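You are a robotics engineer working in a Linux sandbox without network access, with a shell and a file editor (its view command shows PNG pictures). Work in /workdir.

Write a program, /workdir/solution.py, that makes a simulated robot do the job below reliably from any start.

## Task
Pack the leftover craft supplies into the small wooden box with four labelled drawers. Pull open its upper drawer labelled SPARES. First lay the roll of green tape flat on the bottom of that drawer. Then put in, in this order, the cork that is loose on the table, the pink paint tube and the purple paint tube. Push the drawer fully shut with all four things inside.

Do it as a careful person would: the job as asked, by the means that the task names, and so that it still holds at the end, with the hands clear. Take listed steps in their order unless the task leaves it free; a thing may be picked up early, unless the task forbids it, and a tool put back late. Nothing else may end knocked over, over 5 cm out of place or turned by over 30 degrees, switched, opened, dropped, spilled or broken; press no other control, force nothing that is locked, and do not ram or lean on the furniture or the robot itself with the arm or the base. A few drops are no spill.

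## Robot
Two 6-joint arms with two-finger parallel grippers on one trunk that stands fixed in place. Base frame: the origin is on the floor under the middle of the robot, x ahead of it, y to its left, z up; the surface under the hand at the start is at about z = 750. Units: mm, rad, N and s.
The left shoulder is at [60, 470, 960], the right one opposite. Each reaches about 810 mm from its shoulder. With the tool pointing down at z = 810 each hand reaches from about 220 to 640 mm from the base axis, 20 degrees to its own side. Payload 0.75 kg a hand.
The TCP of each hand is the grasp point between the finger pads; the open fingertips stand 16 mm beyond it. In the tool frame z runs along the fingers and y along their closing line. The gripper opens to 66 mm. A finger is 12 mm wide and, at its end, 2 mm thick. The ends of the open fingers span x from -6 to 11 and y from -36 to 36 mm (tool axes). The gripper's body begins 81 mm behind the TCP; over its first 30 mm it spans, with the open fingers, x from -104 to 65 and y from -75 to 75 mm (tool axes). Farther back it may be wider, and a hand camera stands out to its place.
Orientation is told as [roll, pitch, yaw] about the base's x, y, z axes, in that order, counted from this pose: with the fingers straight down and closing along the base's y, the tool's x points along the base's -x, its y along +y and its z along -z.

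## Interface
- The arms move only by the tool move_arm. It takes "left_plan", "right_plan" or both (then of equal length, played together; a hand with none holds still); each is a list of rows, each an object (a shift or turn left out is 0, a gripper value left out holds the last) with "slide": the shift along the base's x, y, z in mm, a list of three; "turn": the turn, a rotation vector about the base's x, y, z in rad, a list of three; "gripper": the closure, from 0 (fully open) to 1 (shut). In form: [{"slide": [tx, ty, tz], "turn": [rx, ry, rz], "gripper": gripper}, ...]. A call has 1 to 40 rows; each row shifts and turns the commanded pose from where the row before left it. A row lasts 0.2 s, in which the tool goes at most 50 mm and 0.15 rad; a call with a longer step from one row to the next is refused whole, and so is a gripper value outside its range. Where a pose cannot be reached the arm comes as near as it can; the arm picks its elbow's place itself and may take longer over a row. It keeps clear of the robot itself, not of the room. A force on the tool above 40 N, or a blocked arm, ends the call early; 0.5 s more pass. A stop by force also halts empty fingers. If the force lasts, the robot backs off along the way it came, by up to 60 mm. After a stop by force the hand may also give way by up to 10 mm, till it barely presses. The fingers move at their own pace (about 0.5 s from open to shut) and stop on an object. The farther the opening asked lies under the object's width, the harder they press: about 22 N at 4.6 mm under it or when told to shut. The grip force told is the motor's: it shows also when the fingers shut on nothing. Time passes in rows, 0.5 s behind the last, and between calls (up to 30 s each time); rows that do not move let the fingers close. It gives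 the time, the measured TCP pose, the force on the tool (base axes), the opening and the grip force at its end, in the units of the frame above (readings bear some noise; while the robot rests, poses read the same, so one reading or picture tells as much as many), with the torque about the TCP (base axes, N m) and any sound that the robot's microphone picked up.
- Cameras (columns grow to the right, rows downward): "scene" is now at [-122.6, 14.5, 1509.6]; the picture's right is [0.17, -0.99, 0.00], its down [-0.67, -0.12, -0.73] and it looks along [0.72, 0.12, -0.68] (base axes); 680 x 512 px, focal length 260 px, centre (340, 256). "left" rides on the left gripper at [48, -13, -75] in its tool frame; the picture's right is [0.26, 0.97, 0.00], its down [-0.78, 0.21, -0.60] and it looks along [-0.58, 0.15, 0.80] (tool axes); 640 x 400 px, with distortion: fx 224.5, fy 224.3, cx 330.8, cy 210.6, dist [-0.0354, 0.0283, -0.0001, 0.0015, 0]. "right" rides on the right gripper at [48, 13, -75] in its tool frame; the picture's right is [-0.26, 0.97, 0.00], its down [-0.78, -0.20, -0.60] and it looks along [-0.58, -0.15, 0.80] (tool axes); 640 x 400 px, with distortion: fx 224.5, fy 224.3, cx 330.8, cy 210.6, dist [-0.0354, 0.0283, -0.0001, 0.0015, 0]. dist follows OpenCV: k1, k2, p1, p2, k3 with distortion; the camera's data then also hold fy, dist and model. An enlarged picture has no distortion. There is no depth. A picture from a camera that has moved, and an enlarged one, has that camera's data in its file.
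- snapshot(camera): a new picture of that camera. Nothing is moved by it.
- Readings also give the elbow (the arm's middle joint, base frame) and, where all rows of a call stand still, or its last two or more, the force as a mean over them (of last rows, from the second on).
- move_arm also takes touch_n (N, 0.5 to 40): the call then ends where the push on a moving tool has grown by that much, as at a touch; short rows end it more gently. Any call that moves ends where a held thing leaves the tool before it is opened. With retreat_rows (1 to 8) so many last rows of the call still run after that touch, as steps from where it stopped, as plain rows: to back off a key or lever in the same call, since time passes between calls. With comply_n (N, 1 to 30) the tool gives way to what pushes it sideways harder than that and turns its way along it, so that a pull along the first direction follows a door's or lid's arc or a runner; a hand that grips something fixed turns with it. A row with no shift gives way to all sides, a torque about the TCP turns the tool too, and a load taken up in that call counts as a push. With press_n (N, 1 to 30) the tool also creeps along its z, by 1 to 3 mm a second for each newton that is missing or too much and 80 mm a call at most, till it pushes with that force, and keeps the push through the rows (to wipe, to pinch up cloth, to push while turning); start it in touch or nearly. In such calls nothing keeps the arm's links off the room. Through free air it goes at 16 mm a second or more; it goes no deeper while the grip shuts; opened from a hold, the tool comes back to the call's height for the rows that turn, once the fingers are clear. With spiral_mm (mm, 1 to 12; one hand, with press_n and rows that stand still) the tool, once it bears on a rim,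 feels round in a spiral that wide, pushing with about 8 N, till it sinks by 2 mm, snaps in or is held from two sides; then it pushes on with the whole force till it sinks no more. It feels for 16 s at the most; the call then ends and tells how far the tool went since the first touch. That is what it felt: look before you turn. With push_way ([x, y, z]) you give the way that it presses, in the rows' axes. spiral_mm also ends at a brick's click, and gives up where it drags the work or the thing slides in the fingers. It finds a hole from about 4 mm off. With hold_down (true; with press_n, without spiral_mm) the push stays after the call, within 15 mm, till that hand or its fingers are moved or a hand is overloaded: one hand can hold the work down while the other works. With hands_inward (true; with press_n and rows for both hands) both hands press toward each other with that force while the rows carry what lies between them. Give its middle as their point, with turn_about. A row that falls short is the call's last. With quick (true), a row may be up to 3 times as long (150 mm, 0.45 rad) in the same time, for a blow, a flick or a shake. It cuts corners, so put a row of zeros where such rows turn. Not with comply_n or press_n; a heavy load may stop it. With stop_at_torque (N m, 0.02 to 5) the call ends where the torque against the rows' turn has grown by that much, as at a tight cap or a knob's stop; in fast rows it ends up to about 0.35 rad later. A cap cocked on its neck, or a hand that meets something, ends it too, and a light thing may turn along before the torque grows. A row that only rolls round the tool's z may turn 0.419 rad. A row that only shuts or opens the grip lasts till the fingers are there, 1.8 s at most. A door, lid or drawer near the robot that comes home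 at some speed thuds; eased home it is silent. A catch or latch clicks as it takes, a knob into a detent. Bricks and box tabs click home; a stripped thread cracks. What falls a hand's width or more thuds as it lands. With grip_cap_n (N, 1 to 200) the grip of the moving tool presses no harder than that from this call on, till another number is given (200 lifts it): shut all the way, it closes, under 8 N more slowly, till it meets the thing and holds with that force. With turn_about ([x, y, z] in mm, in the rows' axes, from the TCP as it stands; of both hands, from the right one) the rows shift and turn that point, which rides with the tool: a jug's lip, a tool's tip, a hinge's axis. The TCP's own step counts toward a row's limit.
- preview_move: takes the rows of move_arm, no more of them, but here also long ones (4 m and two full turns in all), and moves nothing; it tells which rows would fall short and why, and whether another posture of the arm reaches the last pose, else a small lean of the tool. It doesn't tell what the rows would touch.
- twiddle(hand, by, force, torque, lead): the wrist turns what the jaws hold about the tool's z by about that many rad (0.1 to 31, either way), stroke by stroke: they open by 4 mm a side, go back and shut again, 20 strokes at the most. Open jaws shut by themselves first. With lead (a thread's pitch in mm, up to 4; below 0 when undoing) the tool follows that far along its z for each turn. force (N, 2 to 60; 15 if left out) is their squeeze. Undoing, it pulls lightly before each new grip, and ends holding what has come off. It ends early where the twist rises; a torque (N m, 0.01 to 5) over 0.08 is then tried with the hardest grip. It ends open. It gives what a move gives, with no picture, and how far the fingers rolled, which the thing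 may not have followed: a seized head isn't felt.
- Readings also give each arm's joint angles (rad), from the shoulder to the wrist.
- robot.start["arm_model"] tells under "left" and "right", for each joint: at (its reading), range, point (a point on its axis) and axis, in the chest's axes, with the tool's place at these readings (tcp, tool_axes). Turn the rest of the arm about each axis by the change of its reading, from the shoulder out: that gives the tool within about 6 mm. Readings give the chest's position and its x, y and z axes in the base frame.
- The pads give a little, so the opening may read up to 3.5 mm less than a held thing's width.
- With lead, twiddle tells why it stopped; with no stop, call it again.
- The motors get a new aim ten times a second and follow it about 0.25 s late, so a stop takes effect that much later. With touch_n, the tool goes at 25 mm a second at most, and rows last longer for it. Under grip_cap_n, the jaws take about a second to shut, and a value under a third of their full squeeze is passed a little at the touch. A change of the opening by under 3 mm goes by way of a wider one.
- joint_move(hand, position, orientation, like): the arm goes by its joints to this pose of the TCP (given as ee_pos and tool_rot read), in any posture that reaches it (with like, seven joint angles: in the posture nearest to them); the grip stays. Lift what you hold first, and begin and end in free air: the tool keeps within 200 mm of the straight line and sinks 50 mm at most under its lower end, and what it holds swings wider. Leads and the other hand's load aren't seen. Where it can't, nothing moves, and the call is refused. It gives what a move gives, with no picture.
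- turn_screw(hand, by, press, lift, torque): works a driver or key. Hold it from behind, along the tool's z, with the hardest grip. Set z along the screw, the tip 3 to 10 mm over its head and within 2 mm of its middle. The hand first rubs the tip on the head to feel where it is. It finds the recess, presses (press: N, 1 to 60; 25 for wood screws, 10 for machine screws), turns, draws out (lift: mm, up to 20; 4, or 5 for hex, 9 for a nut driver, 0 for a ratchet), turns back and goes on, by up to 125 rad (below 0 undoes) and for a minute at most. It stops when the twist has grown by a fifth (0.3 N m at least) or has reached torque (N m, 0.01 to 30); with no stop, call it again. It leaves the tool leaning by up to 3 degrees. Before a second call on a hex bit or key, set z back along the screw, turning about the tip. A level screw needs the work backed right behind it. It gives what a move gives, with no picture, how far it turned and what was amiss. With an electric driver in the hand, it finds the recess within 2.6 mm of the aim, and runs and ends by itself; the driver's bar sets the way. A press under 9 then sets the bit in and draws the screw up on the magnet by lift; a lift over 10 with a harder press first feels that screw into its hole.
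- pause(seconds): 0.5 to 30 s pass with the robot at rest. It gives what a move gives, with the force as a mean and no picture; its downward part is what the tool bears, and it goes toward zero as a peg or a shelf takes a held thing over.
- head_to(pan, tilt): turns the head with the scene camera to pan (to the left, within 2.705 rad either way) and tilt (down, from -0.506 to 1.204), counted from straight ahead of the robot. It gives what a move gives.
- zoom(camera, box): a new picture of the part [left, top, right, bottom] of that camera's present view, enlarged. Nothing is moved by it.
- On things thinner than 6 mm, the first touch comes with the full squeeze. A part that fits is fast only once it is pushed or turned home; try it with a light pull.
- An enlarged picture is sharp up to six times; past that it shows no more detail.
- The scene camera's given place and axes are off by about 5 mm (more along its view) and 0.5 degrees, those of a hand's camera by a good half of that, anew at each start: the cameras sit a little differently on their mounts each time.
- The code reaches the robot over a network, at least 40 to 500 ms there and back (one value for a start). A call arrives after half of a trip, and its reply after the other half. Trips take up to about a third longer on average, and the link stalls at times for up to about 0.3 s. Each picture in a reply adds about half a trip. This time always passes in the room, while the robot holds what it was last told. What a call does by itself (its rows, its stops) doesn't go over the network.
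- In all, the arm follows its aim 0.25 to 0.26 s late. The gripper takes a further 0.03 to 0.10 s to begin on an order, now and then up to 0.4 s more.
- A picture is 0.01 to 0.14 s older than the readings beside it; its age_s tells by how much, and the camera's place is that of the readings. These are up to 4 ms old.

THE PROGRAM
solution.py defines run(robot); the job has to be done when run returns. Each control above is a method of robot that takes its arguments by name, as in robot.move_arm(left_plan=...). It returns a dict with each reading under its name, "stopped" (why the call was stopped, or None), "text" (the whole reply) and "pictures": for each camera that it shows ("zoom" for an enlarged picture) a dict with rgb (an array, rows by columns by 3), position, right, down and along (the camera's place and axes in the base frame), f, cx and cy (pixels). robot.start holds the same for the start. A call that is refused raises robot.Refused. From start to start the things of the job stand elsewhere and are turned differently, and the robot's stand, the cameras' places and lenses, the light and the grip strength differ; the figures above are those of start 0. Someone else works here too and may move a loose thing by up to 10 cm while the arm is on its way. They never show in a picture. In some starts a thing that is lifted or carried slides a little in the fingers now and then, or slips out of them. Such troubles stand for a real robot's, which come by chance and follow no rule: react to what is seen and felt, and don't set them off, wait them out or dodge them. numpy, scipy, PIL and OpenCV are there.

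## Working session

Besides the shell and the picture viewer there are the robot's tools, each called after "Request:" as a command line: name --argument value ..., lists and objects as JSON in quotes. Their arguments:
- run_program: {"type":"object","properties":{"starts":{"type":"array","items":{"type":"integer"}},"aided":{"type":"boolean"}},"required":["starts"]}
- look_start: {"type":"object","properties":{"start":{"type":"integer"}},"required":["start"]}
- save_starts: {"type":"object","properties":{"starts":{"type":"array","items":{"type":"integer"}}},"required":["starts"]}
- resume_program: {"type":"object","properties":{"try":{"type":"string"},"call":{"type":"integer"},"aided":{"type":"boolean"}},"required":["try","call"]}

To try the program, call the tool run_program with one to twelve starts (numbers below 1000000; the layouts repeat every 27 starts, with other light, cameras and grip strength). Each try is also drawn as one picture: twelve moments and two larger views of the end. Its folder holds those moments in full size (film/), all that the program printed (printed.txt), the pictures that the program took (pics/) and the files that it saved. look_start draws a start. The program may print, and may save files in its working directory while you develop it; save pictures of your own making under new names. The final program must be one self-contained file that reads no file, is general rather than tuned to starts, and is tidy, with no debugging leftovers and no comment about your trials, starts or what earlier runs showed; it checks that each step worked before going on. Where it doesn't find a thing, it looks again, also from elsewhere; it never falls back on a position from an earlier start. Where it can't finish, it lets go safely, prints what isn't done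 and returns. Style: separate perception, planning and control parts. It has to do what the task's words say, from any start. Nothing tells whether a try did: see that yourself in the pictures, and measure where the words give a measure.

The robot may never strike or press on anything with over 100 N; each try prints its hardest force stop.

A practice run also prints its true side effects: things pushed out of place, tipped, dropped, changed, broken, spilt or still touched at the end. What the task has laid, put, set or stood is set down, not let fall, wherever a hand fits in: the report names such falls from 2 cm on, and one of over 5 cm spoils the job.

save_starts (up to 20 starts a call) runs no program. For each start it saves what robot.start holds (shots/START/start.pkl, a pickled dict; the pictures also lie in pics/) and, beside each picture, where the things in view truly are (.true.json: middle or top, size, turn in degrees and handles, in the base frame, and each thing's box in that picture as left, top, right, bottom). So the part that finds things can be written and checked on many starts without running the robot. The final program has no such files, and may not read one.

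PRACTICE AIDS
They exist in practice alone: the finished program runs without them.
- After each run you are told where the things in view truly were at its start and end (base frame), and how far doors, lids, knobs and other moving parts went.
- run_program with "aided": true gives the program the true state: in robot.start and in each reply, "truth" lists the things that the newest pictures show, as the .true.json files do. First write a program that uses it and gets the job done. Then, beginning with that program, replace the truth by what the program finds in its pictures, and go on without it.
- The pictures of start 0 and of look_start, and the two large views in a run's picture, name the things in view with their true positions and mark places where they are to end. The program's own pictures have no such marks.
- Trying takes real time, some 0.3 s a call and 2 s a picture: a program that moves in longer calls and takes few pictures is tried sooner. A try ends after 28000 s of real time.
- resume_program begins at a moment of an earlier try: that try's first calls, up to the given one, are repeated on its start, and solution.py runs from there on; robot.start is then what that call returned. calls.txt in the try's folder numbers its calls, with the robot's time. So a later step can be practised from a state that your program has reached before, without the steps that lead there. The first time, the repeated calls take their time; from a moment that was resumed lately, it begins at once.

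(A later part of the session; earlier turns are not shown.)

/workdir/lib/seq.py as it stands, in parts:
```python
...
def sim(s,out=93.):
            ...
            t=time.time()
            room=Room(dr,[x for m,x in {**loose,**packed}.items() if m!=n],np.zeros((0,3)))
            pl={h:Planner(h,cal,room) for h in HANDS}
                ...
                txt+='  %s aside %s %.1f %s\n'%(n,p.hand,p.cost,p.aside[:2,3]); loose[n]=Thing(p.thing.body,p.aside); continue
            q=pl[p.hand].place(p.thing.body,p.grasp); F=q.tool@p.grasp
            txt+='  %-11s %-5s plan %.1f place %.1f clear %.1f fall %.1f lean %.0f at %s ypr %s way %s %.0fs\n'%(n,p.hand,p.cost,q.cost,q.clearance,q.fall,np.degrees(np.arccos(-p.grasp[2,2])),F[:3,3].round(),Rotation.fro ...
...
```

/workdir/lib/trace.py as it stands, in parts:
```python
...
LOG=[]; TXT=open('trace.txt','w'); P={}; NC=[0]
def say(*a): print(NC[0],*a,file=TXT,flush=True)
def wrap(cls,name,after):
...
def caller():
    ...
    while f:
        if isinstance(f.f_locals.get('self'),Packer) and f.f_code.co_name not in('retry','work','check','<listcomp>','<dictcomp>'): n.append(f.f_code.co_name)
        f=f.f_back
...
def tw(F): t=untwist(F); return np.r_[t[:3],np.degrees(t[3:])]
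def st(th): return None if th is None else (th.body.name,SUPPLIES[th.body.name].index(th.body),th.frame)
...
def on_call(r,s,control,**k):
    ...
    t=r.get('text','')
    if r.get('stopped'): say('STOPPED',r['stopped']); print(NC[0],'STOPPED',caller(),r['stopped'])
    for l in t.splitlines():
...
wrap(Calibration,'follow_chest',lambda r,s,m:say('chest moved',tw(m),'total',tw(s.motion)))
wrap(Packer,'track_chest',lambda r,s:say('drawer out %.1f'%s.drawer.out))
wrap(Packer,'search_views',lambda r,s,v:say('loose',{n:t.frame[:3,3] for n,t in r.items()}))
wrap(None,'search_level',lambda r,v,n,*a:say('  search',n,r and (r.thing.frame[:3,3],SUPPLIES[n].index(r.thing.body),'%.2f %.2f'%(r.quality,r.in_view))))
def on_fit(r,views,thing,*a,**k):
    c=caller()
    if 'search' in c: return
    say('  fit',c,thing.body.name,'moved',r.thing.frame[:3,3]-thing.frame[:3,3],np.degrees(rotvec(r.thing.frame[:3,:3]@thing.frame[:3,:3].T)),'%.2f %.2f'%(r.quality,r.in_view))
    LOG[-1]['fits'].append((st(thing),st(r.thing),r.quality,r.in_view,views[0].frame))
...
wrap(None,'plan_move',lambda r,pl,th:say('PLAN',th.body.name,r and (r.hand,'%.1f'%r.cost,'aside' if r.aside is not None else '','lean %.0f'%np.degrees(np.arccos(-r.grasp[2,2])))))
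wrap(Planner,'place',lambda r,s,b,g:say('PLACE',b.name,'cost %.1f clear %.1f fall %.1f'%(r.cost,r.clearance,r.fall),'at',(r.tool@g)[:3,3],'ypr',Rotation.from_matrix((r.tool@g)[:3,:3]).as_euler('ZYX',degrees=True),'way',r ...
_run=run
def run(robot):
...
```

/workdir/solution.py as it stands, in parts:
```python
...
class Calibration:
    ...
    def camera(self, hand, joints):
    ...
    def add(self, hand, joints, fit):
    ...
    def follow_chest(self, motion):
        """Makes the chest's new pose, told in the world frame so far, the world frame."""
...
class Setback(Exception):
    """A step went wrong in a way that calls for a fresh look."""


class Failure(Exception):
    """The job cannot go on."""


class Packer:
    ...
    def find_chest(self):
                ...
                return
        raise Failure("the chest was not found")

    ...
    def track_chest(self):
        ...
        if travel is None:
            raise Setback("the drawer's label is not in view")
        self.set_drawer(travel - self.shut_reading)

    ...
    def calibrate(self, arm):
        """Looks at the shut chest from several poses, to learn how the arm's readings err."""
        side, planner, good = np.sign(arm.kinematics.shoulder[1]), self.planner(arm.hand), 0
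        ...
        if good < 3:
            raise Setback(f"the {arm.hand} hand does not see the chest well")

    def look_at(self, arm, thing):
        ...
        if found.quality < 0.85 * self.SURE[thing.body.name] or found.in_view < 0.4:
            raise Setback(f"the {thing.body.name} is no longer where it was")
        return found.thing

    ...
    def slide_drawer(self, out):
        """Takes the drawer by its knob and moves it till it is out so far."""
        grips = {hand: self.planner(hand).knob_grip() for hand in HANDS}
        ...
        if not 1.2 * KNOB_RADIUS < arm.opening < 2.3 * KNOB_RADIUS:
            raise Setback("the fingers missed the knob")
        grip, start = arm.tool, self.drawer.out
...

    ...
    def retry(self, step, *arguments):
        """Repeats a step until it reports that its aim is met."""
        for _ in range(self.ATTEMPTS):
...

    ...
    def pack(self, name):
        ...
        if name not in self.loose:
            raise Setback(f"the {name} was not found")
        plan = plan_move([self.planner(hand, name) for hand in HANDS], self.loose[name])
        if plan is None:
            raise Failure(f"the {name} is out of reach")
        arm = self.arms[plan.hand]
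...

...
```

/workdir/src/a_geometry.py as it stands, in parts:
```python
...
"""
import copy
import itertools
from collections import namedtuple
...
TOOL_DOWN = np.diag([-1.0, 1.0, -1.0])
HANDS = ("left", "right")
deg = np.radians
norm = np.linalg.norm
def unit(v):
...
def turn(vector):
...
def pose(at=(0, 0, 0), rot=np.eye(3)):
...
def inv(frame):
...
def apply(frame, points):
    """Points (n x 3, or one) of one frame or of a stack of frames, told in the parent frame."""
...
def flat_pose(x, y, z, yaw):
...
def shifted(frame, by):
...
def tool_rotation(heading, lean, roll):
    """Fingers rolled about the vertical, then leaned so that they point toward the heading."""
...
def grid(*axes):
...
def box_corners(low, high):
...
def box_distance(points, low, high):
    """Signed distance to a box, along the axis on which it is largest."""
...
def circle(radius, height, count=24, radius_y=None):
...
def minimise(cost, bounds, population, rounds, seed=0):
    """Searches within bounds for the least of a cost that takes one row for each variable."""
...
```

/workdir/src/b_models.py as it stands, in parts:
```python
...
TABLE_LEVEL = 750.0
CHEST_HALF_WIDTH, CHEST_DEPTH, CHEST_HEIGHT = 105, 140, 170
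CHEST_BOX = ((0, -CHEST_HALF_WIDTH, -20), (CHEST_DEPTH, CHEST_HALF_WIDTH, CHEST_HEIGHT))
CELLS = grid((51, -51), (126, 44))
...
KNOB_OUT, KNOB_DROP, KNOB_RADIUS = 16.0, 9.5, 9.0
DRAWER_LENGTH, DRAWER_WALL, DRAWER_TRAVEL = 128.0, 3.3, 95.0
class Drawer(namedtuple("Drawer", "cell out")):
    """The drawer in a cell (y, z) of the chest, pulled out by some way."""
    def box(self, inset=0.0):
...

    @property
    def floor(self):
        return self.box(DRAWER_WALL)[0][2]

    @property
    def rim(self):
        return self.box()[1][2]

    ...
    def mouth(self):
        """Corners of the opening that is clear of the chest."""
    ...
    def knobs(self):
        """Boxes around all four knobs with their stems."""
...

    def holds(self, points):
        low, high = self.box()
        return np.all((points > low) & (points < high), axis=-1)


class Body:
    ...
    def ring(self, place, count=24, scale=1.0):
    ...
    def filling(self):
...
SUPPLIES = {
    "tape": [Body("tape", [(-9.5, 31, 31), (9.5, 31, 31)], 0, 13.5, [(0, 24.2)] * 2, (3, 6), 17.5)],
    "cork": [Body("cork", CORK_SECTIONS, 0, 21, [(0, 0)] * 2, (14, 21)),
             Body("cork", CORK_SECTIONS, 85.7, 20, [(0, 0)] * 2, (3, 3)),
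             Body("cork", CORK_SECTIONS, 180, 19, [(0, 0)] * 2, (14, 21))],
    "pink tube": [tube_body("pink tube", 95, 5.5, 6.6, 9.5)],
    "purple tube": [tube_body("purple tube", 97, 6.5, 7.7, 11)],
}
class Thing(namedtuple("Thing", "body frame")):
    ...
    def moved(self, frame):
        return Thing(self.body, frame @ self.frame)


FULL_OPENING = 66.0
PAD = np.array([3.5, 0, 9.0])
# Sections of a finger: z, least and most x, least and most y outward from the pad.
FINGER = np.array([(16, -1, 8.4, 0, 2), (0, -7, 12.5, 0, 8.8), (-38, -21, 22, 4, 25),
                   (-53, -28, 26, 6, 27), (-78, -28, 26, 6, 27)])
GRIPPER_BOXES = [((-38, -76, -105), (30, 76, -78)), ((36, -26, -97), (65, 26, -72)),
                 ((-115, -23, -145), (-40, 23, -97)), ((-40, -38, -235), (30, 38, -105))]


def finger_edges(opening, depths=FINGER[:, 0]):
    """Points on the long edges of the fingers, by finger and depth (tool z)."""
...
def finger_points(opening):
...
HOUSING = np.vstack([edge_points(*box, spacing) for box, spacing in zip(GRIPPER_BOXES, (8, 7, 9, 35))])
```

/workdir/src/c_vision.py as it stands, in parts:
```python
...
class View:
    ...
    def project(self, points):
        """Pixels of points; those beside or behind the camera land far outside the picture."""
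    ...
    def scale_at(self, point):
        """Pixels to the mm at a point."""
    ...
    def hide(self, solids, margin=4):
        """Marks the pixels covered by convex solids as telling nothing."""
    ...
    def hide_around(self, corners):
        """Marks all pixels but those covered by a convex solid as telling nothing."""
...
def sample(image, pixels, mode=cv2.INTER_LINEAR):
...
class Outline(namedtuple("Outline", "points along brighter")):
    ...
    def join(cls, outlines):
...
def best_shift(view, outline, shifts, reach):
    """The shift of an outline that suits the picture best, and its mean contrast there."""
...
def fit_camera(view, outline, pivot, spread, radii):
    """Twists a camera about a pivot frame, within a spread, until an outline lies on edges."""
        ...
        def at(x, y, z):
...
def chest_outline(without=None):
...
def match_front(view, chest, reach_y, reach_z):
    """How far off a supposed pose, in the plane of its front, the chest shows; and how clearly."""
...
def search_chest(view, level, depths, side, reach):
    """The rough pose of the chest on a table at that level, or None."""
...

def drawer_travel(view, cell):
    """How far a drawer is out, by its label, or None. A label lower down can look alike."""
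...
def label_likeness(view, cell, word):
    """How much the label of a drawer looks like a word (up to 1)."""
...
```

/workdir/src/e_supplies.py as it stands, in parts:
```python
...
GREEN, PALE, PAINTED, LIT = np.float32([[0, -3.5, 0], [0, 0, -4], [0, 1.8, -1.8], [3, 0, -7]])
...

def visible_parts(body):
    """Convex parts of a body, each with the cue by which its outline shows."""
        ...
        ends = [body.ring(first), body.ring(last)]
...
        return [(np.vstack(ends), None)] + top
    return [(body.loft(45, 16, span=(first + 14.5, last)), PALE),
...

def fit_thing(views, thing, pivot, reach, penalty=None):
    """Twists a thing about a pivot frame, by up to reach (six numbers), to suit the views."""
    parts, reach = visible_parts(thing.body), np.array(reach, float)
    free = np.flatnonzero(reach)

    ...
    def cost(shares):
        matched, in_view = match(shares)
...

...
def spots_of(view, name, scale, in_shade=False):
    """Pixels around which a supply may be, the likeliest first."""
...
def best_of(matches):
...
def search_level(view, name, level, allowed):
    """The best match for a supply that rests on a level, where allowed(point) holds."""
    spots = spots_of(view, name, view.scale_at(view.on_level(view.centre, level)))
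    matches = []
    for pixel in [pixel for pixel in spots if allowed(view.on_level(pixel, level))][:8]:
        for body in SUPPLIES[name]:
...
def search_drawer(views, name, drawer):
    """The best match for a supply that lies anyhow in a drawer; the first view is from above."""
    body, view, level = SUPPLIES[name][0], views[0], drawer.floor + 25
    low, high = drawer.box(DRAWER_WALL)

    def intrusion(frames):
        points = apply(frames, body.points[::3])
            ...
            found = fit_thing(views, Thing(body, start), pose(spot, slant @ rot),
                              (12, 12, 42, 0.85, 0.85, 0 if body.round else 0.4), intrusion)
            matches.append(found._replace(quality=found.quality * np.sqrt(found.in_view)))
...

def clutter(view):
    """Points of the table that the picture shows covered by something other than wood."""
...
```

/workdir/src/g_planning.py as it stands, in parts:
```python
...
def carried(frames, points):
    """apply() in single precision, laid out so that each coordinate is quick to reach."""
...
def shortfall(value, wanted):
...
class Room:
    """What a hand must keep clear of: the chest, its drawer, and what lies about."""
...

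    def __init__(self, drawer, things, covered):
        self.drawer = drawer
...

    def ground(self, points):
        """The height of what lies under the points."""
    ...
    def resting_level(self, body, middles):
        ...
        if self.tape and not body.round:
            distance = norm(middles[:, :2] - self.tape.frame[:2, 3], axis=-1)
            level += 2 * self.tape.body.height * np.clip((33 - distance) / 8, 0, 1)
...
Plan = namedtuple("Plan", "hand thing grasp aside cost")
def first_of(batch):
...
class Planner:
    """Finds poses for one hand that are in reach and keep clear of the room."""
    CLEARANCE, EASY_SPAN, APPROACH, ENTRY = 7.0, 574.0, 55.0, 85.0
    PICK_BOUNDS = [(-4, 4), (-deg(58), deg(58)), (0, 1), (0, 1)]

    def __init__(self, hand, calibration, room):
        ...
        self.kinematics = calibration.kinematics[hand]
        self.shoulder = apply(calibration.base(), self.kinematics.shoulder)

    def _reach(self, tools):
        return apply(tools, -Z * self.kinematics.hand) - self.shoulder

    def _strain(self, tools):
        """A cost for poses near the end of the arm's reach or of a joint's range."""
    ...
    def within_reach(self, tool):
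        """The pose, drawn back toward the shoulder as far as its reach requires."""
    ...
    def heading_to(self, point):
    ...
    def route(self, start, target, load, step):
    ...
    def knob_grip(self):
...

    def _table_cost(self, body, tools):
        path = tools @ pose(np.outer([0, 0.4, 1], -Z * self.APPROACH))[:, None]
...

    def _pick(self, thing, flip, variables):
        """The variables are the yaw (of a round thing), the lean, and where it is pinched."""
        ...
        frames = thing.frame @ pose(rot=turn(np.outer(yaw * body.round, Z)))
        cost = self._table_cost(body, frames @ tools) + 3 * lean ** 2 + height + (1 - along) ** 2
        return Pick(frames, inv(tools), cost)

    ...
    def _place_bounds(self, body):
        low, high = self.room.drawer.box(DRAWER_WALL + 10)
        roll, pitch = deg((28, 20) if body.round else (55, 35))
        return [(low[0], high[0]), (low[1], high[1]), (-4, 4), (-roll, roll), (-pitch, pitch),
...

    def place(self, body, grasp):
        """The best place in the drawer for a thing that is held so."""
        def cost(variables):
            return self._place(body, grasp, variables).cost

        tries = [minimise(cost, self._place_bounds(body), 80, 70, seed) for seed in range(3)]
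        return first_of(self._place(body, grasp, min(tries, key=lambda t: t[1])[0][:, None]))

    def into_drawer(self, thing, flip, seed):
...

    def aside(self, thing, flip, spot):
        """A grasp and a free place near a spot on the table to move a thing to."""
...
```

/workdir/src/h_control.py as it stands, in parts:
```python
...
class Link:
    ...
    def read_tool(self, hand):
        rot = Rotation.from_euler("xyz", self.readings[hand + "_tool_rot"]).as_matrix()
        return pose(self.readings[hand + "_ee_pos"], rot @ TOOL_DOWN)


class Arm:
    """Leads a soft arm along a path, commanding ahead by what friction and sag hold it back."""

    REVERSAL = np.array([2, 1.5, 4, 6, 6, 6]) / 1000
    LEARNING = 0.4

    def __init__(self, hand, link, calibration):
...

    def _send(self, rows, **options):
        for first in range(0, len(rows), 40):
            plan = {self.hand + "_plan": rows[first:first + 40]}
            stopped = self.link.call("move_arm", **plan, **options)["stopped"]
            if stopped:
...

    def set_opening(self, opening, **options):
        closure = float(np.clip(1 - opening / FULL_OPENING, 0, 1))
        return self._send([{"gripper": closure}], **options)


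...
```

```bash
cd /workdir && python - <<'E'
s=open('src/e_supplies.py').read()
s=s.replace("def visible_parts(body):","def visible_parts(body, in_shade=False):")
s=s.replace('''        top = [(max(ends, key=lambda ring: ring[0, 2]), LIT)] if body.round else []
        return [(np.vstack(ends), None)] + top''','''        top = max(ends, key=lambda ring: ring[0, 2])
        return [(np.vstack(ends), None)] + [(top, LIT if in_shade else None)] * body.round''')
old=s[s.index("def fit_thing"):s.index("    free = np.flatnonzero")]
s=s.replace(old,'''def fit_thing(views, thing, pivot, reach, drawer=None):
    """Twists a thing about a pivot frame, by up to reach (six numbers), to suit the views.

    With a drawer, the thing is taken to lie in it or on it, and not within its walls.
    """
    parts, reach = visible_parts(thing.body, drawer is not None), np.array(reach, float)
''')
s=s.replace('''        return 100 * (0.25 * in_view - matched) + (penalty(frames(shares)) if penalty else 0)''','''        depth = drawer.intrusion(apply(frames(shares), thing.body.points[::3])) if drawer else 0
        return 100 * (0.25 * in_view - matched) + 2 * np.maximum(depth - 2, 0)''')
old=s[s.index("    low, high = drawer.box(DRAWER_WALL)\n\n    def intrusion"):s.index("    matches = []\n    for pixel in spots_of(view, name, view.scale_at(drawer")]
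s=s.replace(old,'').replace("0.4), intrusion)","0.4), drawer)")
s=s.replace('''def clutter(view):''','''def sticks_out(view, thing, drawer):
    """Whether a tube reaches above the rim; what does is lit like the top of the chest."""
    ends = thing.points[thing.points[:, 2] > drawer.rim]
    top = grid((10, 20, 30), drawer.cell[0] + np.array([-20, 0, 20]), [CHEST_HEIGHT])
    return len(ends) > 0 and (np.percentile(sample(view.light, view.project(ends)), 85)
                              > np.median(sample(view.light, view.project(top))) - 0.2)


def seen_in_hand(view, held):
    """How a thing lies in the fingers: as it did, unless it clearly shows to have slid."""
    stayed = fit_thing([view], held, pose(PAD), (2, 2, 2, 0.05, 0.08, 0.05))
    slid = fit_thing([view], held, pose(PAD), (14, 2, 14, 0.05, 0.6, 0.05))
    clearly = slid.quality > max(0.55, stayed.quality + 0.14) and slid.in_view > 0.3
    return slid.thing if clearly else held


def clutter(view):''')
open('src/e_supplies.py','w').write(s)

s=open('src/b_models.py').read()
s=s.replace('''    @property
    def floor(self):''','''    @property
    def frame(self):
        return pose(-X * self.out)

    @property
    def floor(self):''')
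s=s.replace('''    def holds(self, points):
        low, high = self.box()
        return np.all((points > low) & (points < high), axis=-1)
''','''    def bears(self, points):
        """Which points are in the drawer or above it."""
        low, high = self.box()
        return box_distance(points, low, high + Z * 500) < 0

    def intrusion(self, points):
        """How deep the deepest of some points lies beyond the inside of the floor and walls."""
        low, high = self.box(DRAWER_WALL)
        beyond = box_distance(points, low, high + Z * 500)
        return np.minimum(beyond, self.rim - points[..., 2]).max(axis=-1)
''')
open('src/b_models.py','w').write(s)

s=open('src/g_planning.py').read()
old=s[s.index("    def __init__(self, drawer, things, covered):"):s.index("    def ground(self")]
s=s.replace(old,'''    def __init__(self, drawer, loose, packed, covered):
        packed = [thing.moved(drawer.frame) for thing in packed]
        self.drawer = drawer
        self.tape = next((thing for thing in packed if thing.body.hole), None)
        heights = np.zeros((2,) + self.SHAPE, np.float32)
        heights[1] = drawer.floor
        heights[self._index(covered)] = self.CLUTTER_HEIGHT
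        for thing in loose + packed:
            points = apply(thing.frame, thing.body.filling())
            np.maximum.at(heights, self._index(points), points[:, 2])
        self.heights = np.stack([cv2.dilate(layer, np.ones((size, size)))
                                 for layer, size in zip(heights, (5, 3))])

    def _index(self, points):
        return (self.drawer.bears(points).astype(int),) + tuple(
            np.clip((points[..., k] - self.CORNER[k]) / self.CELL, 0, self.SHAPE[k] - 1).astype(int)
            for k in (0, 1))

''')
old=s[s.index("    def _table_cost"):s.index("    def _pick(")]
s=s.replace(old,'''    def _approach_cost(self, body, tools, entering=False):
        path = tools @ pose(np.outer([0, 0.4, 1], -Z * self.APPROACH))[:, None]
        fingers = finger_points(body.gape)
        clearance = np.minimum(self.room.clearance(path, fingers, entering, self.CLEARANCE),
                               self.room.clearance(path, HOUSING))
        return 2 * shortfall(clearance, self.CLEARANCE) + self._strain(tools)

''')
s=s.replace('''        cost = self._table_cost(body, frames @ tools) + 3 * lean ** 2 + height + (1 - along) ** 2
''','''        cost = (self._approach_cost(body, frames @ tools, self.room.drawer.bears(thing.middle))
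                + 3 * lean ** 2 + height + (1 - along) ** 2)
''')
s=s.replace('''        low, high = self.room.drawer.box(DRAWER_WALL + 10)
''','''        """The cork goes into the tape's hole, where it leaves the most room for the tubes."""
        low, high = self.room.drawer.box(DRAWER_WALL + 10)
        if body.name == "cork" and self.room.tape:
            low, high = self.room.tape.middle - 2, self.room.tape.middle + 2
''')
s=s.replace("self.tape.frame[:2, 3]","self.tape.middle[:2]")
old=s[s.index("    def aside(self"):]
s=s.replace(old,'''    def _spot(self, body, grasp, variables):
        """The variables are a place and a yaw on the table, between the robot and the chest."""
        x, y, yaw = variables
        frames = pose(np.column_stack([x, y, 0 * x + body.height]), turn(np.outer(yaw, Z)))
        around = circle(norm(body.points, axis=1).max() + 20, 0)
        crowded = sum(np.mean(self.room.ground(carried(frames, points)) > 1, axis=-1)
                      for points in (around, body.points))
        return frames, (self._approach_cost(body, frames @ inv(grasp)) + 200 * crowded
                        + norm(frames[:, :2, 3] - self.handy, axis=-1) / 25
                        + 3 * yaw ** 2 * (not body.round))

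    def _spot_bounds(self):
        x, y = self.handy
        return [(x - 30, x + 70), (y - 160, y + 160), (-4, 4)]

    def spot(self, held):
        """A free place on the table for a thing that is held so."""
        best, _ = minimise(lambda variables: self._spot(*held, variables)[1],
                           self._spot_bounds(), 60, 40)
        return self._spot(*held, best[:, None])[0][0]

    def aside(self, thing, flip):
        """A grasp that suits both the pick and some free place on the table."""
        def cost(variables):
            pick = self._pick(thing, flip, variables[:4])
            return pick.cost + self._spot(thing.body, pick.grasp, variables[4:])[1]

        best, total = minimise(cost, self.PICK_BOUNDS + self._spot_bounds(), 84, 60)
        pick = first_of(self._pick(thing, flip, best[:4, None]))
        spot = self._spot(thing.body, pick.grasp, best[4:, None])[0][0]
        return Plan(self.hand, Thing(thing.body, pick.frame), pick.grasp, spot, total)

    def can_reach(self, thing):
        return norm(thing.middle - self.shoulder) < self.EASY_SPAN + 190


def plan_move(planners, thing):
    """The plan for a loose thing: into the drawer, or first to a handier place; or None."""
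    def direct(thing, seeds):
        return min((planner.into_drawer(thing, flip, seed) for planner in planners
                    if planner.can_reach(thing) for flip in (0, 1) for seed in seeds),
                   key=lambda plan: plan.cost, default=Plan(None, thing, None, None, np.inf))

    best = direct(thing, [0])
    if best.cost > 10:
        best = min(best, direct(thing, [1, 2]), key=lambda plan: plan.cost)
    if best.cost > 22:
        detour = plan_aside(planners, thing)
        if detour and direct(Thing(thing.body, detour.aside), [0, 1]).cost + 10 < best.cost:
            return detour
    return best if best.cost < Planner.HOPELESS else None


def plan_aside(planners, thing):
    plans = [planner.aside(thing, flip) for planner in planners
             if planner.can_reach(thing) for flip in (0, 1)]
    return min((plan for plan in plans if plan.cost < Planner.HOPELESS),
               key=lambda plan: plan.cost, default=None)
''')
s=s.replace('''self.kinematics.shoulder)

    def _reach''','''self.kinematics.shoulder)
        trunk = calibration.base()[:2, 3]
        self.handy = trunk - 330 * unit(trunk)

    def _reach''')
s=s.replace("    PICK_BOUNDS =","    HOPELESS = 50\n    PICK_BOUNDS =")
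s=s.replace('''    def place(self, body, grasp):
        """The best place in the drawer for a thing that is held so."""
        def cost(variables):
            return self._place(body, grasp, variables).cost

        tries = [minimise(cost, self._place_bounds(body), 80, 70, seed) for seed in range(3)]
        return first_of(self._place(body, grasp, min(tries, key=lambda t: t[1])[0][:, None]))
''','''    def place(self, held):
        """The best place in the drawer for a thing that is held so."""
        tries = [minimise(lambda variables: self._place(*held, variables).cost,
                          self._place_bounds(held.body), 80, 70, seed) for seed in range(3)]
        return first_of(self._place(*held, min(tries, key=lambda t: t[1])[0][:, None]))
''')
open('src/g_planning.py','w').write(s)

s=open('src/b_models.py').read()
s=s.replace('''    @property
    def points(self):
        return apply(self.frame''','''    @property
    def middle(self):
        return self.frame[:3, 3]

    @property
    def points(self):
        return apply(self.frame''')
s=s.replace('''        return Thing(self.body, frame @ self.frame)
''','''        return Thing(self.body, frame @ self.frame)

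    def laid_on(self, level):
        yaw = np.arctan2(self.frame[1, 0], self.frame[0, 0])
        return Thing(self.body, flat_pose(*self.middle[:2], level + self.body.height, yaw))

    def unrolled(self):
        """A tube turned about its length so that its y is level."""
        along = self.frame[:3, 0]
        across = unit(np.cross(Z, along))
        return Thing(self.body, pose(self.middle,
                                     np.column_stack([along, across, np.cross(along, across)])))
''')
open('src/b_models.py','w').write(s)

s=open('src/h_control.py').read()
s=s.replace('''    def set_opening(self, opening, **options):
        closure = float(np.clip(1 - opening / FULL_OPENING, 0, 1))
        return self._send([{"gripper": closure}], **options)
''','''    def relax(self):
        """Stays where it is, but leans neither on its joints' friction nor on what it touches."""
        self.sense[:] = 0
        return self._send(self._rows([self.joints]))

    def set_opening(self, opening):
        return self._send([{"gripper": float(np.clip(1 - opening / FULL_OPENING, 0, 1))}])

    def grips(self, width):
        return 0.5 * width < self.opening < 1.5 * width + 3
''')
s=s.replace('''    def _send(self, rows, **options):''','''    def _send(self, rows):''').replace('''**plan, **options)''','''**plan)''')
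s=s.replace('''TOOL_DOWN)

    @property
    def joints''','''TOOL_DOWN)
        self.haven = None

    @property
    def joints''')
s=s.replace('''hold it back."""
''','''hold it back.

    Its haven is a pose in free air that it can go straight back to.
    """
''')
open('src/h_control.py','w').write(s)
E
cat > src/k_task.py <<'E'


# =================================================================================================
# Control: knowing where things are
# =================================================================================================

class Setback(Exception):
    """A step went wrong in a way that calls for a fresh look."""


class Failure(Exception):
    """The job cannot go on."""


def check(stopped):
    if stopped:
        raise Setback(stopped)


class Workbench:
    """Keeps track of the chest and the supplies, and moves the hands about between them.

    Loose things are told in the world frame, packed ones as they lie with the drawer shut.
    """

    LABEL = "SPARES"
    SURE = {"tape": 0.55, "cork": 0.48, "pink tube": 0.48, "purple tube": 0.48}
    # Poses of the left hand (x, y, z; heading, lean and roll in degrees), mirrored for the right.
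    CHEST_VIEWS = ((-215, 110, 150, 0, 0, -20), (-155, 60, 100, -30, 20, -10),
                   (-85, 0, 185, -45, 30, -40), (-105, 0, 125, 0, 50, 0),
                   (-65, 0, 120, 0, 55, 0), (-60, 0, 130, -45, 30, -25))
    TABLE_VIEWS = ((-230, 60, 130, 0, 10, -10), (-200, 280, 170, 0, 0, 0),
                   (-260, 250, 200, 0, 0, 180), (-90, 230, 220, 0, 10, -30))

    def __init__(self, robot):
        self.link = Link(robot)
        self.eyes = Eyes(self.link)
        self.calibration = self.eyes.calibration
        self.arms = {hand: Arm(hand, self.link, self.calibration) for hand in HANDS}
        self.drawer, self.shut_reading = None, 0.0
        self.loose, self.packed, self.covered = {}, {}, np.zeros((0, 3))

    def planner(self, hand, without=None, drawer=None):
        loose = [thing for name, thing in self.loose.items() if name != without]
        room = Room(drawer or self.drawer, loose, list(self.packed.values()), self.covered)
        return Planner(hand, self.calibration, room)

    def travel(self, arm, target, held=None):
        load = np.vstack([finger_points(arm.opening)] + ([held.points] if held else []))
        arm.haven = None
        check(arm.follow(self.planner(arm.hand).route(arm.tool, target, load, 25 if held else 38)))
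        arm.haven = target

    def visit(self, arm, x, y, z, heading, lean, roll):
        side = np.sign(arm.kinematics.shoulder[1])
        target = pose((x, y * side + self.drawer.cell[0] / 2, z),
                      tool_rotation(*deg([heading * side, lean, roll * side])))
        self.travel(arm, self.planner(arm.hand).within_reach(target))

    def parking_pose(self, arm):
        side = np.sign(arm.kinematics.shoulder[1])
        return self.calibration.base() @ pose((310, 520 * side, TABLE_LEVEL + 330), TOOL_DOWN)

    def park(self):
        """Takes the hands out of the scene camera's way, and out of each other's."""
        for arm in self.arms.values():
            target = self.parking_pose(arm)
            if norm(arm.tool[:3, 3] - target[:3, 3]) > 60:
                self.travel(arm, target)

    # ---- the chest ----

    def find_chest(self):
        for arm in self.arms.values():
            check(arm.go(self.parking_pose(arm), 40))
        for pan, side in ((0.05, 50), (0.45, 400), (-0.35, -300)):
            self.eyes.face(pan, 0.8)
            view = self.eyes.zoom(np.array([500, side, TABLE_LEVEL + 40]), 420)
            chest = search_chest(view, TABLE_LEVEL, np.arange(400, 700, 40), side, 250)
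            if chest is not None and self.anchor_to(chest):
                return
        raise Failure("the chest was not found")

    def anchor_to(self, chest):
        """Sets the world frame on a roughly known chest and reads which drawer is the one."""
        view = self.eyes.zoom(apply(chest, (-30, 0, 90)), 200)
        view = view.placed(inv(chest) @ view.frame)
        view = view.placed(shifted(view.frame, -match_front(view, np.eye(4), 30, 30)[0]))
        fit = fit_camera(view, chest_outline(), pose(Z * CHEST_HEIGHT / 2),
                         np.array([10, 10, 10, deg(0.5), deg(0.5), deg(4)]), (8, 5, 3, 2))
        if fit is None or fit.share < 0.6:
            return False
        view = view.placed(fit.frame)
        cell = max(CELLS[CELLS[:, 1] > CHEST_HEIGHT / 2],
                   key=lambda cell: label_likeness(view, cell, self.LABEL))
        self.drawer, self.shut_reading = Drawer(cell, 0.0), drawer_travel(view, cell) or 0.0
        self.calibration.chest_guess, self.eyes.scene = chest, self.eyes.scene.placed(fit.frame)
        return True

    def track_chest(self):
        """Measures how far the drawer is out. Returns how far the chest has shifted."""
        view = self.eyes.zoom(np.array([-30, 0, 90]), 200)
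        motion = chest_motion(view, self.drawer.cell, np.eye(4))
        if motion is None:
            view = self.eyes.zoom(np.array([-30, 0, 90]), 330)
            guess = search_chest(view, 0, np.arange(-120, 121, 40), 0, 130)
            motion = None if guess is None else chest_motion(view, self.drawer.cell, guess)
        if motion is None:
            raise Setback("the chest is not in view")
        self.calibration.follow_chest(motion)
        self.eyes.scene = self.eyes.scene.placed(inv(motion) @ view.frame)
        travel = drawer_travel(view.placed(self.eyes.scene.frame), self.drawer.cell)
        if travel is None:
            raise Setback("the drawer's label is not in view")
        self.drawer = self.drawer._replace(out=travel - self.shut_reading)
        return norm(motion[:3, 3])

    def calibrate(self, arm):
        """Looks at the shut chest from several poses, to learn how the arm's readings err."""
        self.park()
        self.track_chest()
        good = 0
        for viewpoint in self.CHEST_VIEWS:
            self.visit(arm, *viewpoint)
            view, joints = self.eyes.from_hand(arm)
            if good < 2:
                view = view.placed(shifted(view.frame, -match_front(view, np.eye(4), 40, 30)[0]))
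            spread = np.repeat((12, deg(3)) if good < 2 else (5, deg(1.5)), 3)
            fit = fit_camera(view, chest_outline(), view.frame, spread, (10, 6, 3, 2)[good > 1:])
            if fit and fit.share > 0.65:
                self.calibration.add(arm.hand, joints, fit)
                good += 1
        if good < 4:
            raise Setback(f"the {arm.hand} hand does not see the chest well")
        return True

    def chest_in_place(self, arm):
        """Whether a hand in front of the chest sees it where it is thought to be."""
        view, _ = self.eyes.from_hand(arm)
        view.hide([box_corners(*self.drawer.box())])
        fit = fit_camera(view, chest_outline(self.drawer.cell), pose(Z * CHEST_HEIGHT / 2),
                         np.repeat((5, deg(1)), 3), (8, 4, 2))
        middle = Z * CHEST_HEIGHT / 2
        return (fit is not None and fit.share > 0.5
                and norm(apply(view.frame @ inv(fit.frame), middle) - middle) < 6)

    # ---- the supplies ----

    def hide_chest(self, view):
        boxes = [CHEST_BOX, self.drawer.box()] + self.drawer.knobs()
        view.hide([np.maximum(box_corners(*box), (-999, -999, 0)) for box in boxes])

    def search_table(self, views):
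        """Adds the supplies that the views show on the table to the loose ones."""
        base = inv(self.calibration.base())

        def on_table(point):
            return apply(base, point)[0] > 150 and point[0] < 130 and abs(point[1]) < 600

        for view in views:
            self.hide_chest(view)
        for name in sorted(set(SUPPLIES) - set(self.packed), reverse=True):
            if name not in self.loose:
                best = best_of(search_level(view, name, 0, on_table) for view in views)
                if not best or best.quality < self.SURE[name]:
                    continue
                self.loose[name] = best.thing
            for view in views:
                view.hide([self.loose[name].points])

    def survey(self):
        """Looks the table over with the scene camera."""
        base = self.calibration.base()
        views = [self.eyes.zoom(apply(base, (410, side, TABLE_LEVEL)), 310) for side in (260, -210)]
        self.loose = {}
        self.search_table(views)
        self.covered = np.vstack([clutter(view) for view in views])

    def search_with_hands(self, name):
        for arm in self.arms.values():
            check(arm.set_opening(FULL_OPENING))
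            for viewpoint in self.TABLE_VIEWS:
                if name not in self.loose:
                    self.visit(arm, *viewpoint)
                    self.search_table([self.eyes.from_hand(arm)[0]])
            self.park()

    def look_at(self, arm, thing):
        """Where a loose thing is, as the hand sees it from nearby."""
        view, _ = self.eyes.from_hand(arm)
        if not self.drawer.bears(thing.middle):
            self.hide_chest(view)
        found = fit_thing([view], thing, pose(thing.middle),
                          (10, 10, 0, 0, 0, 0 if thing.body.round else 0.2))
        if found.quality < 0.85 * self.SURE[thing.body.name] or found.in_view < 0.4:
            raise Setback(f"the {thing.body.name} is no longer where it was")
        return found.thing

    def look_in_hand(self, arm, held):
        view, joints = self.eyes.from_hand(arm)
        tool = self.calibration.tool(arm.hand, joints)
        return seen_in_hand(view.placed(inv(tool) @ view.frame), held)

    def look_in_drawer(self, arm, name, expected=None):
        """Notes a thing as packed if it lies well in the drawer, as loose if it lies amiss."""
        planner, above = self.planner(arm.hand), self.drawer.mouth.mean(axis=0) + Z * 45
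        heading = planner.heading_to(above)
        rot = tool_rotation(heading, deg(40), heading - np.sign(heading) * deg(150))
        check(arm.set_opening(FULL_OPENING))
        self.travel(arm, planner.within_reach(pose(above, rot)))
        views = [self.eyes.from_hand(arm)[0]]
        self.park()
        views.append(self.eyes.zoom(above - Z * 70, 130))
        for view in views:
            view.hide_around(self.drawer.mouth)
        found = search_drawer(views, name, self.drawer)
        if found is None or found.quality < (0.52 if name == "cork" else 0.3):
            return
        thing, sure = found.thing, found.quality > self.SURE[name]
        if name == "tape":
            amiss, lying = abs(thing.frame[2, 2]) < 0.93, thing.laid_on(self.drawer.floor)
        else:
            amiss = name != "cork" and sticks_out(views[0], thing, self.drawer)
            plausible = sure and thing.points[:, 2].max() < self.drawer.rim
            lying = thing if plausible else expected or thing.laid_on(self.drawer.floor + 19)
        if amiss:
            self.loose[name] = thing if thing.body.round else thing.unrolled()
        else:
            self.packed[name] = lying.moved(inv(self.drawer.frame))


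# =================================================================================================
# Control: the job
# =================================================================================================

class Packer(Workbench):
    """Does the job in rounds, each of which begins with a look at how things stand."""

    ROUNDS = 36
    OPEN, AJAR, SHUT = DRAWER_TRAVEL - 4, 15.0, 0.8

    def __init__(self, robot):
        super().__init__(robot)
        self.holding, self.released, self.jams = None, {}, 0

    def slide_drawer(self, out):
        """Takes the drawer by its knob and moves it till it is out so far."""
        grips = {hand: self.planner(hand).knob_grip() for hand in HANDS}
        hand = min(grips, key=lambda hand: grips[hand][1])
        arm, grip = self.arms[hand], grips[hand][0]
        self.travel(arm, grip @ pose(-Z * 45))
        check(arm.set_opening(38))
        if not self.chest_in_place(arm):
            raise Setback("the chest is no longer where it was")
        check(arm.settle(grip @ pose(-Z * 14)))
        check(arm.go(grip, 5))
        check(arm.set_opening(0))
        if not arm.grips(2 * KNOB_RADIUS):
            raise Setback("the fingers missed the knob")
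        grip, start = arm.tool, self.drawer.out
        for stage in drawer_stages(start, out):
            last = stage == out
            stopped = arm.go(shifted(grip, X * (start - stage)), 1.2 if last else 6, free=not last)
            self.drawer = self.drawer._replace(out=start + grip[0, 3] - arm.tool[0, 3])
            arm.haven = arm.tool @ pose(-Z * 45)
            check(stopped)
            if out < start and not last and not self.chest_in_place(arm):
                break
        check(arm.set_opening(38))
        check(arm.go(arm.haven, 12))

    def take(self, arm, plan):
        """Picks a loose thing up."""
        thing, reach, body = plan.thing, inv(plan.grasp), plan.thing.body
        self.travel(arm, thing.frame @ reach @ pose(-Z * Planner.APPROACH))
        check(arm.set_opening(FULL_OPENING))
        thing = self.look_at(arm, thing)
        check(arm.set_opening(body.gape))
        check(arm.settle(thing.frame @ reach @ pose(-Z * 32)))
        target = self.look_at(arm, thing).frame @ reach
        check(arm.go(target @ pose(-Z * 14), 8))
        check(arm.go(target, 5, free=False))
        if arm.tool[2, 3] - target[2, 3] > 2:
            check(arm.go(target, 3, free=False))
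        check(arm.relax())
        check(arm.set_opening(0))
        if not arm.grips(body.width):
            raise Setback(f"the fingers missed the {body.name}")
        missed_by = apply(inv(arm.tool), target[:3, 3]) * (1, 0, 1)
        self.holding = arm, Thing(body, shifted(plan.grasp, missed_by))
        del self.loose[body.name]
        check(arm.go(shifted(target @ pose(-Z * 20), Z * 15), 8, free=False))

    def carry_to(self, target):
        """Carries the held thing to a tool pose. Returns whether it has slid in the fingers."""
        arm, before = self.holding
        self.travel(arm, target, before)
        if not arm.grips(before.body.width):
            raise Setback(f"the {before.body.name} has left the fingers")
        held = self.look_in_hand(arm, before)
        self.holding = arm, held
        return held is not before

    def let_go(self, opening):
        arm, held = self.holding
        self.holding = None
        check(arm.set_opening(opening))
        return held.moved(arm.tool)

    def set_down(self):
        """Sets the held thing on a free place of the table."""
        arm, held = self.holding
        spot = self.planner(arm.hand).spot(held)
        self.carry_to(shifted(spot @ inv(held.frame), Z * 45))
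        held = self.holding[1]
        target = shifted(spot @ inv(held.frame), Z)
        check(arm.go(shifted(target, Z * 12), 10))
        check(arm.go(target, 4, free=False))
        check(arm.relax())
        self.loose[held.body.name] = self.let_go(held.body.gape)
        check(arm.go(target @ pose(-Z * Planner.APPROACH), 12))

    def stow(self):
        """Sets the held thing down in the drawer and looks how it has come to lie."""
        for _ in range(4):
            arm, held = self.holding
            place, out = self.planner(arm.hand).place(held), self.drawer.out
            if place.cost > Planner.HOPELESS + 10:
                raise Setback(f"the {held.body.name} does not fit in as it is held")
            slid = self.carry_to(shifted(place.tool, place.way * Planner.ENTRY))
            if self.track_chest() < 2 and abs(self.drawer.out - out) < 2 and not slid:
                break
        else:
            raise Setback(f"the {held.body.name} does not stay put in the fingers")
        for rise in (66, 40, 14):
            check(arm.go(shifted(place.tool, place.way * rise), 7))
        check(arm.go(place.tool, 3.5, free=False))
        name, thing = held.body.name, self.let_go(held.body.loose)
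        self.released[name] = thing.laid_on(thing.middle[2] - place.fall - held.body.height)
        check(arm.go(shifted(place.tool, place.way * 20), 4, free=False))
        check(arm.go(arm.haven, 10))
        self.look_in_drawer(arm, name, self.released[name])

    def find(self, name):
        """Looks for a thing on the table, in the drawer, and on the table again from the hands."""
        self.survey()
        if name not in self.loose and self.drawer.out > self.OPEN:
            for arm in self.arms.values():
                if name not in self.loose and name not in self.packed:
                    self.look_in_drawer(arm, name, self.released.get(name))
        if name not in self.loose and name not in self.packed:
            self.search_with_hands(name)

    def pack(self, name):
        """Takes the next step toward having a thing in the drawer."""
        self.find(name)
        if name in self.packed:
            return
        if name not in self.loose:
            if self.drawer.out < self.OPEN:
                return self.slide_drawer(DRAWER_TRAVEL - 0.5)
            if name == "tape" or name not in self.released:
                raise Failure(f"the {name} was not found")
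            self.packed[name] = self.released[name].moved(inv(self.drawer.frame))
            return
        self.released.pop(name, None)
        opened = self.drawer._replace(out=max(self.drawer.out, self.OPEN))
        plan = plan_move([self.planner(hand, name, opened) for hand in HANDS], self.loose[name])
        if plan and self.drawer.out < self.OPEN:
            return self.slide_drawer(DRAWER_TRAVEL - 0.5)
        if not plan:
            plan = plan_aside([self.planner(hand, name) for hand in HANDS], self.loose[name])
        if not plan:
            if self.drawer.out < self.AJAR + 5 or self.drawer.bears(self.loose[name].middle):
                raise Failure(f"the {name} is out of reach")
            return self.slide_drawer(self.AJAR)
        self.take(self.arms[plan.hand], plan)
        if plan.aside is None:
            self.stow()
        else:
            self.set_down()

    def shut_drawer(self):
        self.slide_drawer(-2)
        self.park()
        if self.track_chest() > 4 and self.drawer.out > self.SHUT:
            self.jams += 1
            self.packed = {name: thing for name, thing in self.packed.items() if thing.body.round}
            raise (Setback if self.jams < 2 else Failure)("something blocks the drawer")

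    def advance(self):
        """Does what is due. Returns True when the job is done."""
        if self.holding:
            self.set_down()
        self.park()
        self.track_chest()
        due = [name for name in SUPPLIES if name not in self.packed]
        if due:
            self.pack(due[0])
        elif self.drawer.out > self.SHUT:
            self.shut_drawer()
        return not due and self.drawer.out <= self.SHUT

    def retreat(self):
        """Brings the hands back into free air; only a thing that is well held comes along."""
        if self.holding and not self.holding[0].grips(self.holding[1].body.width):
            self.holding = None
        for arm in self.arms.values():
            if arm.haven is not None and norm(arm.tool[:3, 3] - arm.haven[:3, 3]) > 15:
                arm.relax()
                if not self.holding:
                    arm.set_opening(arm.opening + 8)
                arm.go(arm.haven, 8, free=False)

    def persist(self, step, rounds):
        """Repeats a step until it reports that its aim is met."""
        for _ in range(rounds):
            try:
                if step():
                    return
            except (Setback, self.link.robot.Refused) as setback:
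                print("looking again:", setback)
                self.retreat()
        raise Failure("there were too many setbacks")

    def work(self):
        self.find_chest()
        for arm in self.arms.values():
            self.persist(lambda: self.calibrate(arm), 3)
        self.persist(self.advance, self.ROUNDS)

    def give_up(self):
        """Puts down what is held and takes the hands away."""
        def clear():
            if self.holding:
                self.set_down()
            self.park()
            return True

        if self.drawer:
            with contextlib.suppress(Failure):
                self.persist(clear, 3)

    def undone(self):
        steps = [f"the {name} is not in the drawer" for name in SUPPLIES if name not in self.packed]
        return steps + ["the drawer is not shut"] * bool(self.drawer and self.drawer.out > self.SHUT)


def run(robot):
    packer = Packer(robot)
    try:
        packer.work()
    except (Failure, Setback) as problem:
        packer.give_up()
        print(f"Stopped, as {problem}. Not done:", "; ".join(packer.undone()))
    else:
        print("Done: all four things are in the drawer, and it is shut.")
E
python - <<'E'
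s=open('/workdir/src/a_geometry.py').read()
s=s.replace("import copy\n","import contextlib\nimport copy\n"); open('/workdir/src/a_geometry.py','w').write(s)
s=open('/workdir/src/c_vision.py').read()
s=s.replace('''def drawer_travel(''','''def chest_motion(view, cell, guess):
    """The chest's pose near a guess, or None. The drawer in the cell may be out any way."""
    placed = view.placed(inv(guess) @ view.frame)
    placed.hide([box_corners(*Drawer(cell, DRAWER_TRAVEL).box())])
    outline, steps = chest_outline(cell), np.arange(-20, 21.0)
    shift, _ = best_shift(placed, outline, grid(steps, steps, [0]), 2)
    fit = fit_camera(placed.placed(shifted(placed.frame, -shift)), outline, np.eye(4),
                     np.array([10, 10, 0.01, 1e-5, 1e-5, deg(3)]), (6, 3, 2))
    return view.frame @ inv(fit.frame) if fit and fit.share > 0.6 else None


def drawer_travel(''')
open('/workdir/src/c_vision.py','w').write(s)
s=open('/workdir/src/g_planning.py').read()
s+='''

def drawer_stages(start, end):
    """Stops on a drawer's way: a short last stage, and short ones before it when going in."""
    near = end + np.clip((start - end) / 2, -8, 8)
    count = int(np.ceil((start - near) / 22)) if end < start else 1
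    return [*np.linspace(start, near, count + 1)[1:], end]
'''
open('/workdir/src/g_planning.py','w').write(s)
s=open('/workdir/lib/trace.py').read()
s=s.replace("wrap(Packer,'track_chest'","wrap(Workbench,'track_chest'").replace("wrap(Packer,'search_views',lambda r,s,v:say('loose',{n:t.frame[:3,3] for n,t in r.items()}))","wrap(Workbench,'search_table',lambda r,s,v:say('loose',{n:t.frame[:3,3] for n,t in s.loose.items()}))")
s=s.replace("('retry','work','check',","('persist','advance','work','check','<lambda>',")
s=s.replace("lambda r,s,b,g:say('PLACE',b.name,","lambda r,s,h:say('PLACE',h.body.name,").replace("r.tool@g","r.tool@h.frame")
s=s.replace("    if 'search' in c: return\n","    if 'search' in c or 'look_in_drawer' in c: return\n")
s=s.replace("_run=run",'''wrap(None,'search_drawer',lambda r,v,n,d:(say('INDRAWER',n,r and ('%.2f %.2f'%(r.quality,r.in_view),r.thing.middle,'top %.0f'%r.thing.points[:,2].max(),'tilt %.0f'%np.degrees(np.arccos(r.thing.frame[2,2])))),LOG[-1]['fits'].append((None,r and st(r.thing),r and r.quality,0,v[1].frame))))
wrap(None,'sticks_out',lambda r,*a:r and say('STICKS OUT'))
wrap(None,'seen_in_hand',lambda r,v,h:r is not h and say('SLID',tw(inv(pose(PAD))@r.frame@inv(h.frame)@pose(PAD))))
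def on_fc(r,view,*a):
    c=caller()
    if 'calibrate' not in c: say('  fit_camera',c,r and ('%.2f'%r.share,apply(view.frame@inv(r.frame),Z*85)-Z*85))
wrap(None,'fit_camera',on_fc)
wrap(Packer,'retreat',lambda r,s:say('RETREAT',sys.exc_info()[1]))
_run=run''')
s=s.replace("print(NC[0],'STOPPED',caller(),r['stopped'])","print(NC[0],'STOPPED',caller())")
open('/workdir/lib/trace.py','w').write(s)
s=open('/workdir/lib/seq.py').read()
s=s.replace("Room(dr,[x for m,x in {**loose,**packed}.items() if m!=n],","Room(dr,[x for m,x in loose.items() if m!=n],[x.moved(inv(dr.frame)) for x in packed.values()],").replace("place(p.thing.body,p.grasp)","place(Thing(p.thing.body,p.grasp))")
open('/workdir/lib/seq.py','w').write(s)
E
lib/mk.sh lib/trace.py; python -m pyflakes solution.py 2>&1 | head; export OMP_NUM_THREADS=1; python lib/seq.py 12 10 & python lib/seq.py 23 0; wait
```

```text
python3.13: No module named pyflakes
start 12 chest [530.   0.]
  tape        right plan 10.0 place 6.2 clear 6.5 fall 11.8 lean 38 at [-51. -48. 115.] ypr [-101.  -16.   13.] way [-0.   -0.01] 13s
  cork aside left 0.0 [-199.98   -0.21]
  cork        right plan 3.3 place 2.9 clear 5.7 fall 3.8 lean 13 at [-53. -48. 114.] ypr [178.  -3.  -3.] way [-0.32 -0.12] 4s
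  pink tube   right plan 5.1 place 3.8 clear 6.9 fall 8.6 lean 32 at [-26. -49. 127.] ypr [-8. 20.  9.] way [-0.5  -0.04] 2s
  purple tube right plan 6.1 place 5.3 clear 6.7 fall 11.2 lean 18 at [-27. -54. 130.] ypr [-31.  15.  13.] way [-0.52  0.03] 3s
start 23 chest [580. 100.]
  tape        left  plan 9.6 place 8.5 clear 5.9 fall 12.0 lean 15 at [-31. -48. 115.] ypr [-179.    1.   21.] way [-0.35 -0.  ] 3s
  cork        left  plan 5.7 place 4.3 clear 5.3 fall 4.3 lean 20 at [-29. -48. 114.] ypr [ 97.   1. -11.] way [-0.21  0.22] 3s
  pink tube aside right 0.5 [-255.52  -44.69]
  pink tube   left  plan 6.2 place 3.8 clear 6.8 fall 8.7 lean 45 at [-27. -68. 127.] ypr [-11.  20.  -8.] way [-0.49  0.18] 5s
  purple tube aside right 0.5 [-254.99  -44.45]
  purple tube left  plan 8.1 place 6.3 clear 6.7 fall 12.6 lean 37 at [-21. -64. 131.] ypr [ -6.  15. -11.] way [-0.64  0.19] 5s
start 10 chest [580.  50.]
  tape        left  plan 13.8 place 12.3 clear 5.4 fall 13.9 lean 27 at [-27. -49. 117.] ypr [-177.    3.   25.] way [-0.34  0.04] 7s
  cork        left  plan 14.4 place 12.3 clear 6.2 fall 18.9 lean 43 at [-25. -47. 129.] ypr [-71.   9.  12.] way [-0.26  0.15] 12s
  pink tube   right plan 10.5 place 8.0 clear 6.5 fall 14.6 lean 50 at [-25. -34. 133.] ypr [11. 12. 10.] way [-0.7  -0.24] 7s
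  purple tube right plan 11.5 place 8.5 clear 6.3 fall 14.5 lean 49 at [-22. -35. 133.] ypr [10. 13. 10.] way [-0.78 -0.24] 7s
start 0 chest [530. 100.]
  tape        left  plan 4.2 place 4.0 clear 6.5 fall 8.9 lean 14 at [-51. -54. 112.] ypr [-85.  -2.  14.] way [ 0.   -0.02] 4s
  cork        left  plan 3.9 place 2.5 clear 6.0 fall 4.1 lean 20 at [-49. -53. 114.] ypr [-91.   3.  -2.] way [-0.07  0.39] 4s
  pink tube   right plan 18.1 place 15.1 clear 4.8 fall 14.8 lean 54 at [-36. -35. 133.] ypr [14. 18. 13.] way [-0.26 -0.24] 11s
  purple tube right plan 20.0 place 16.9 clear 4.4 fall 15.7 lean 48 at [-32. -37. 134.] ypr [13. 15. 11.] way [-0.37 -0.29] 7s
```

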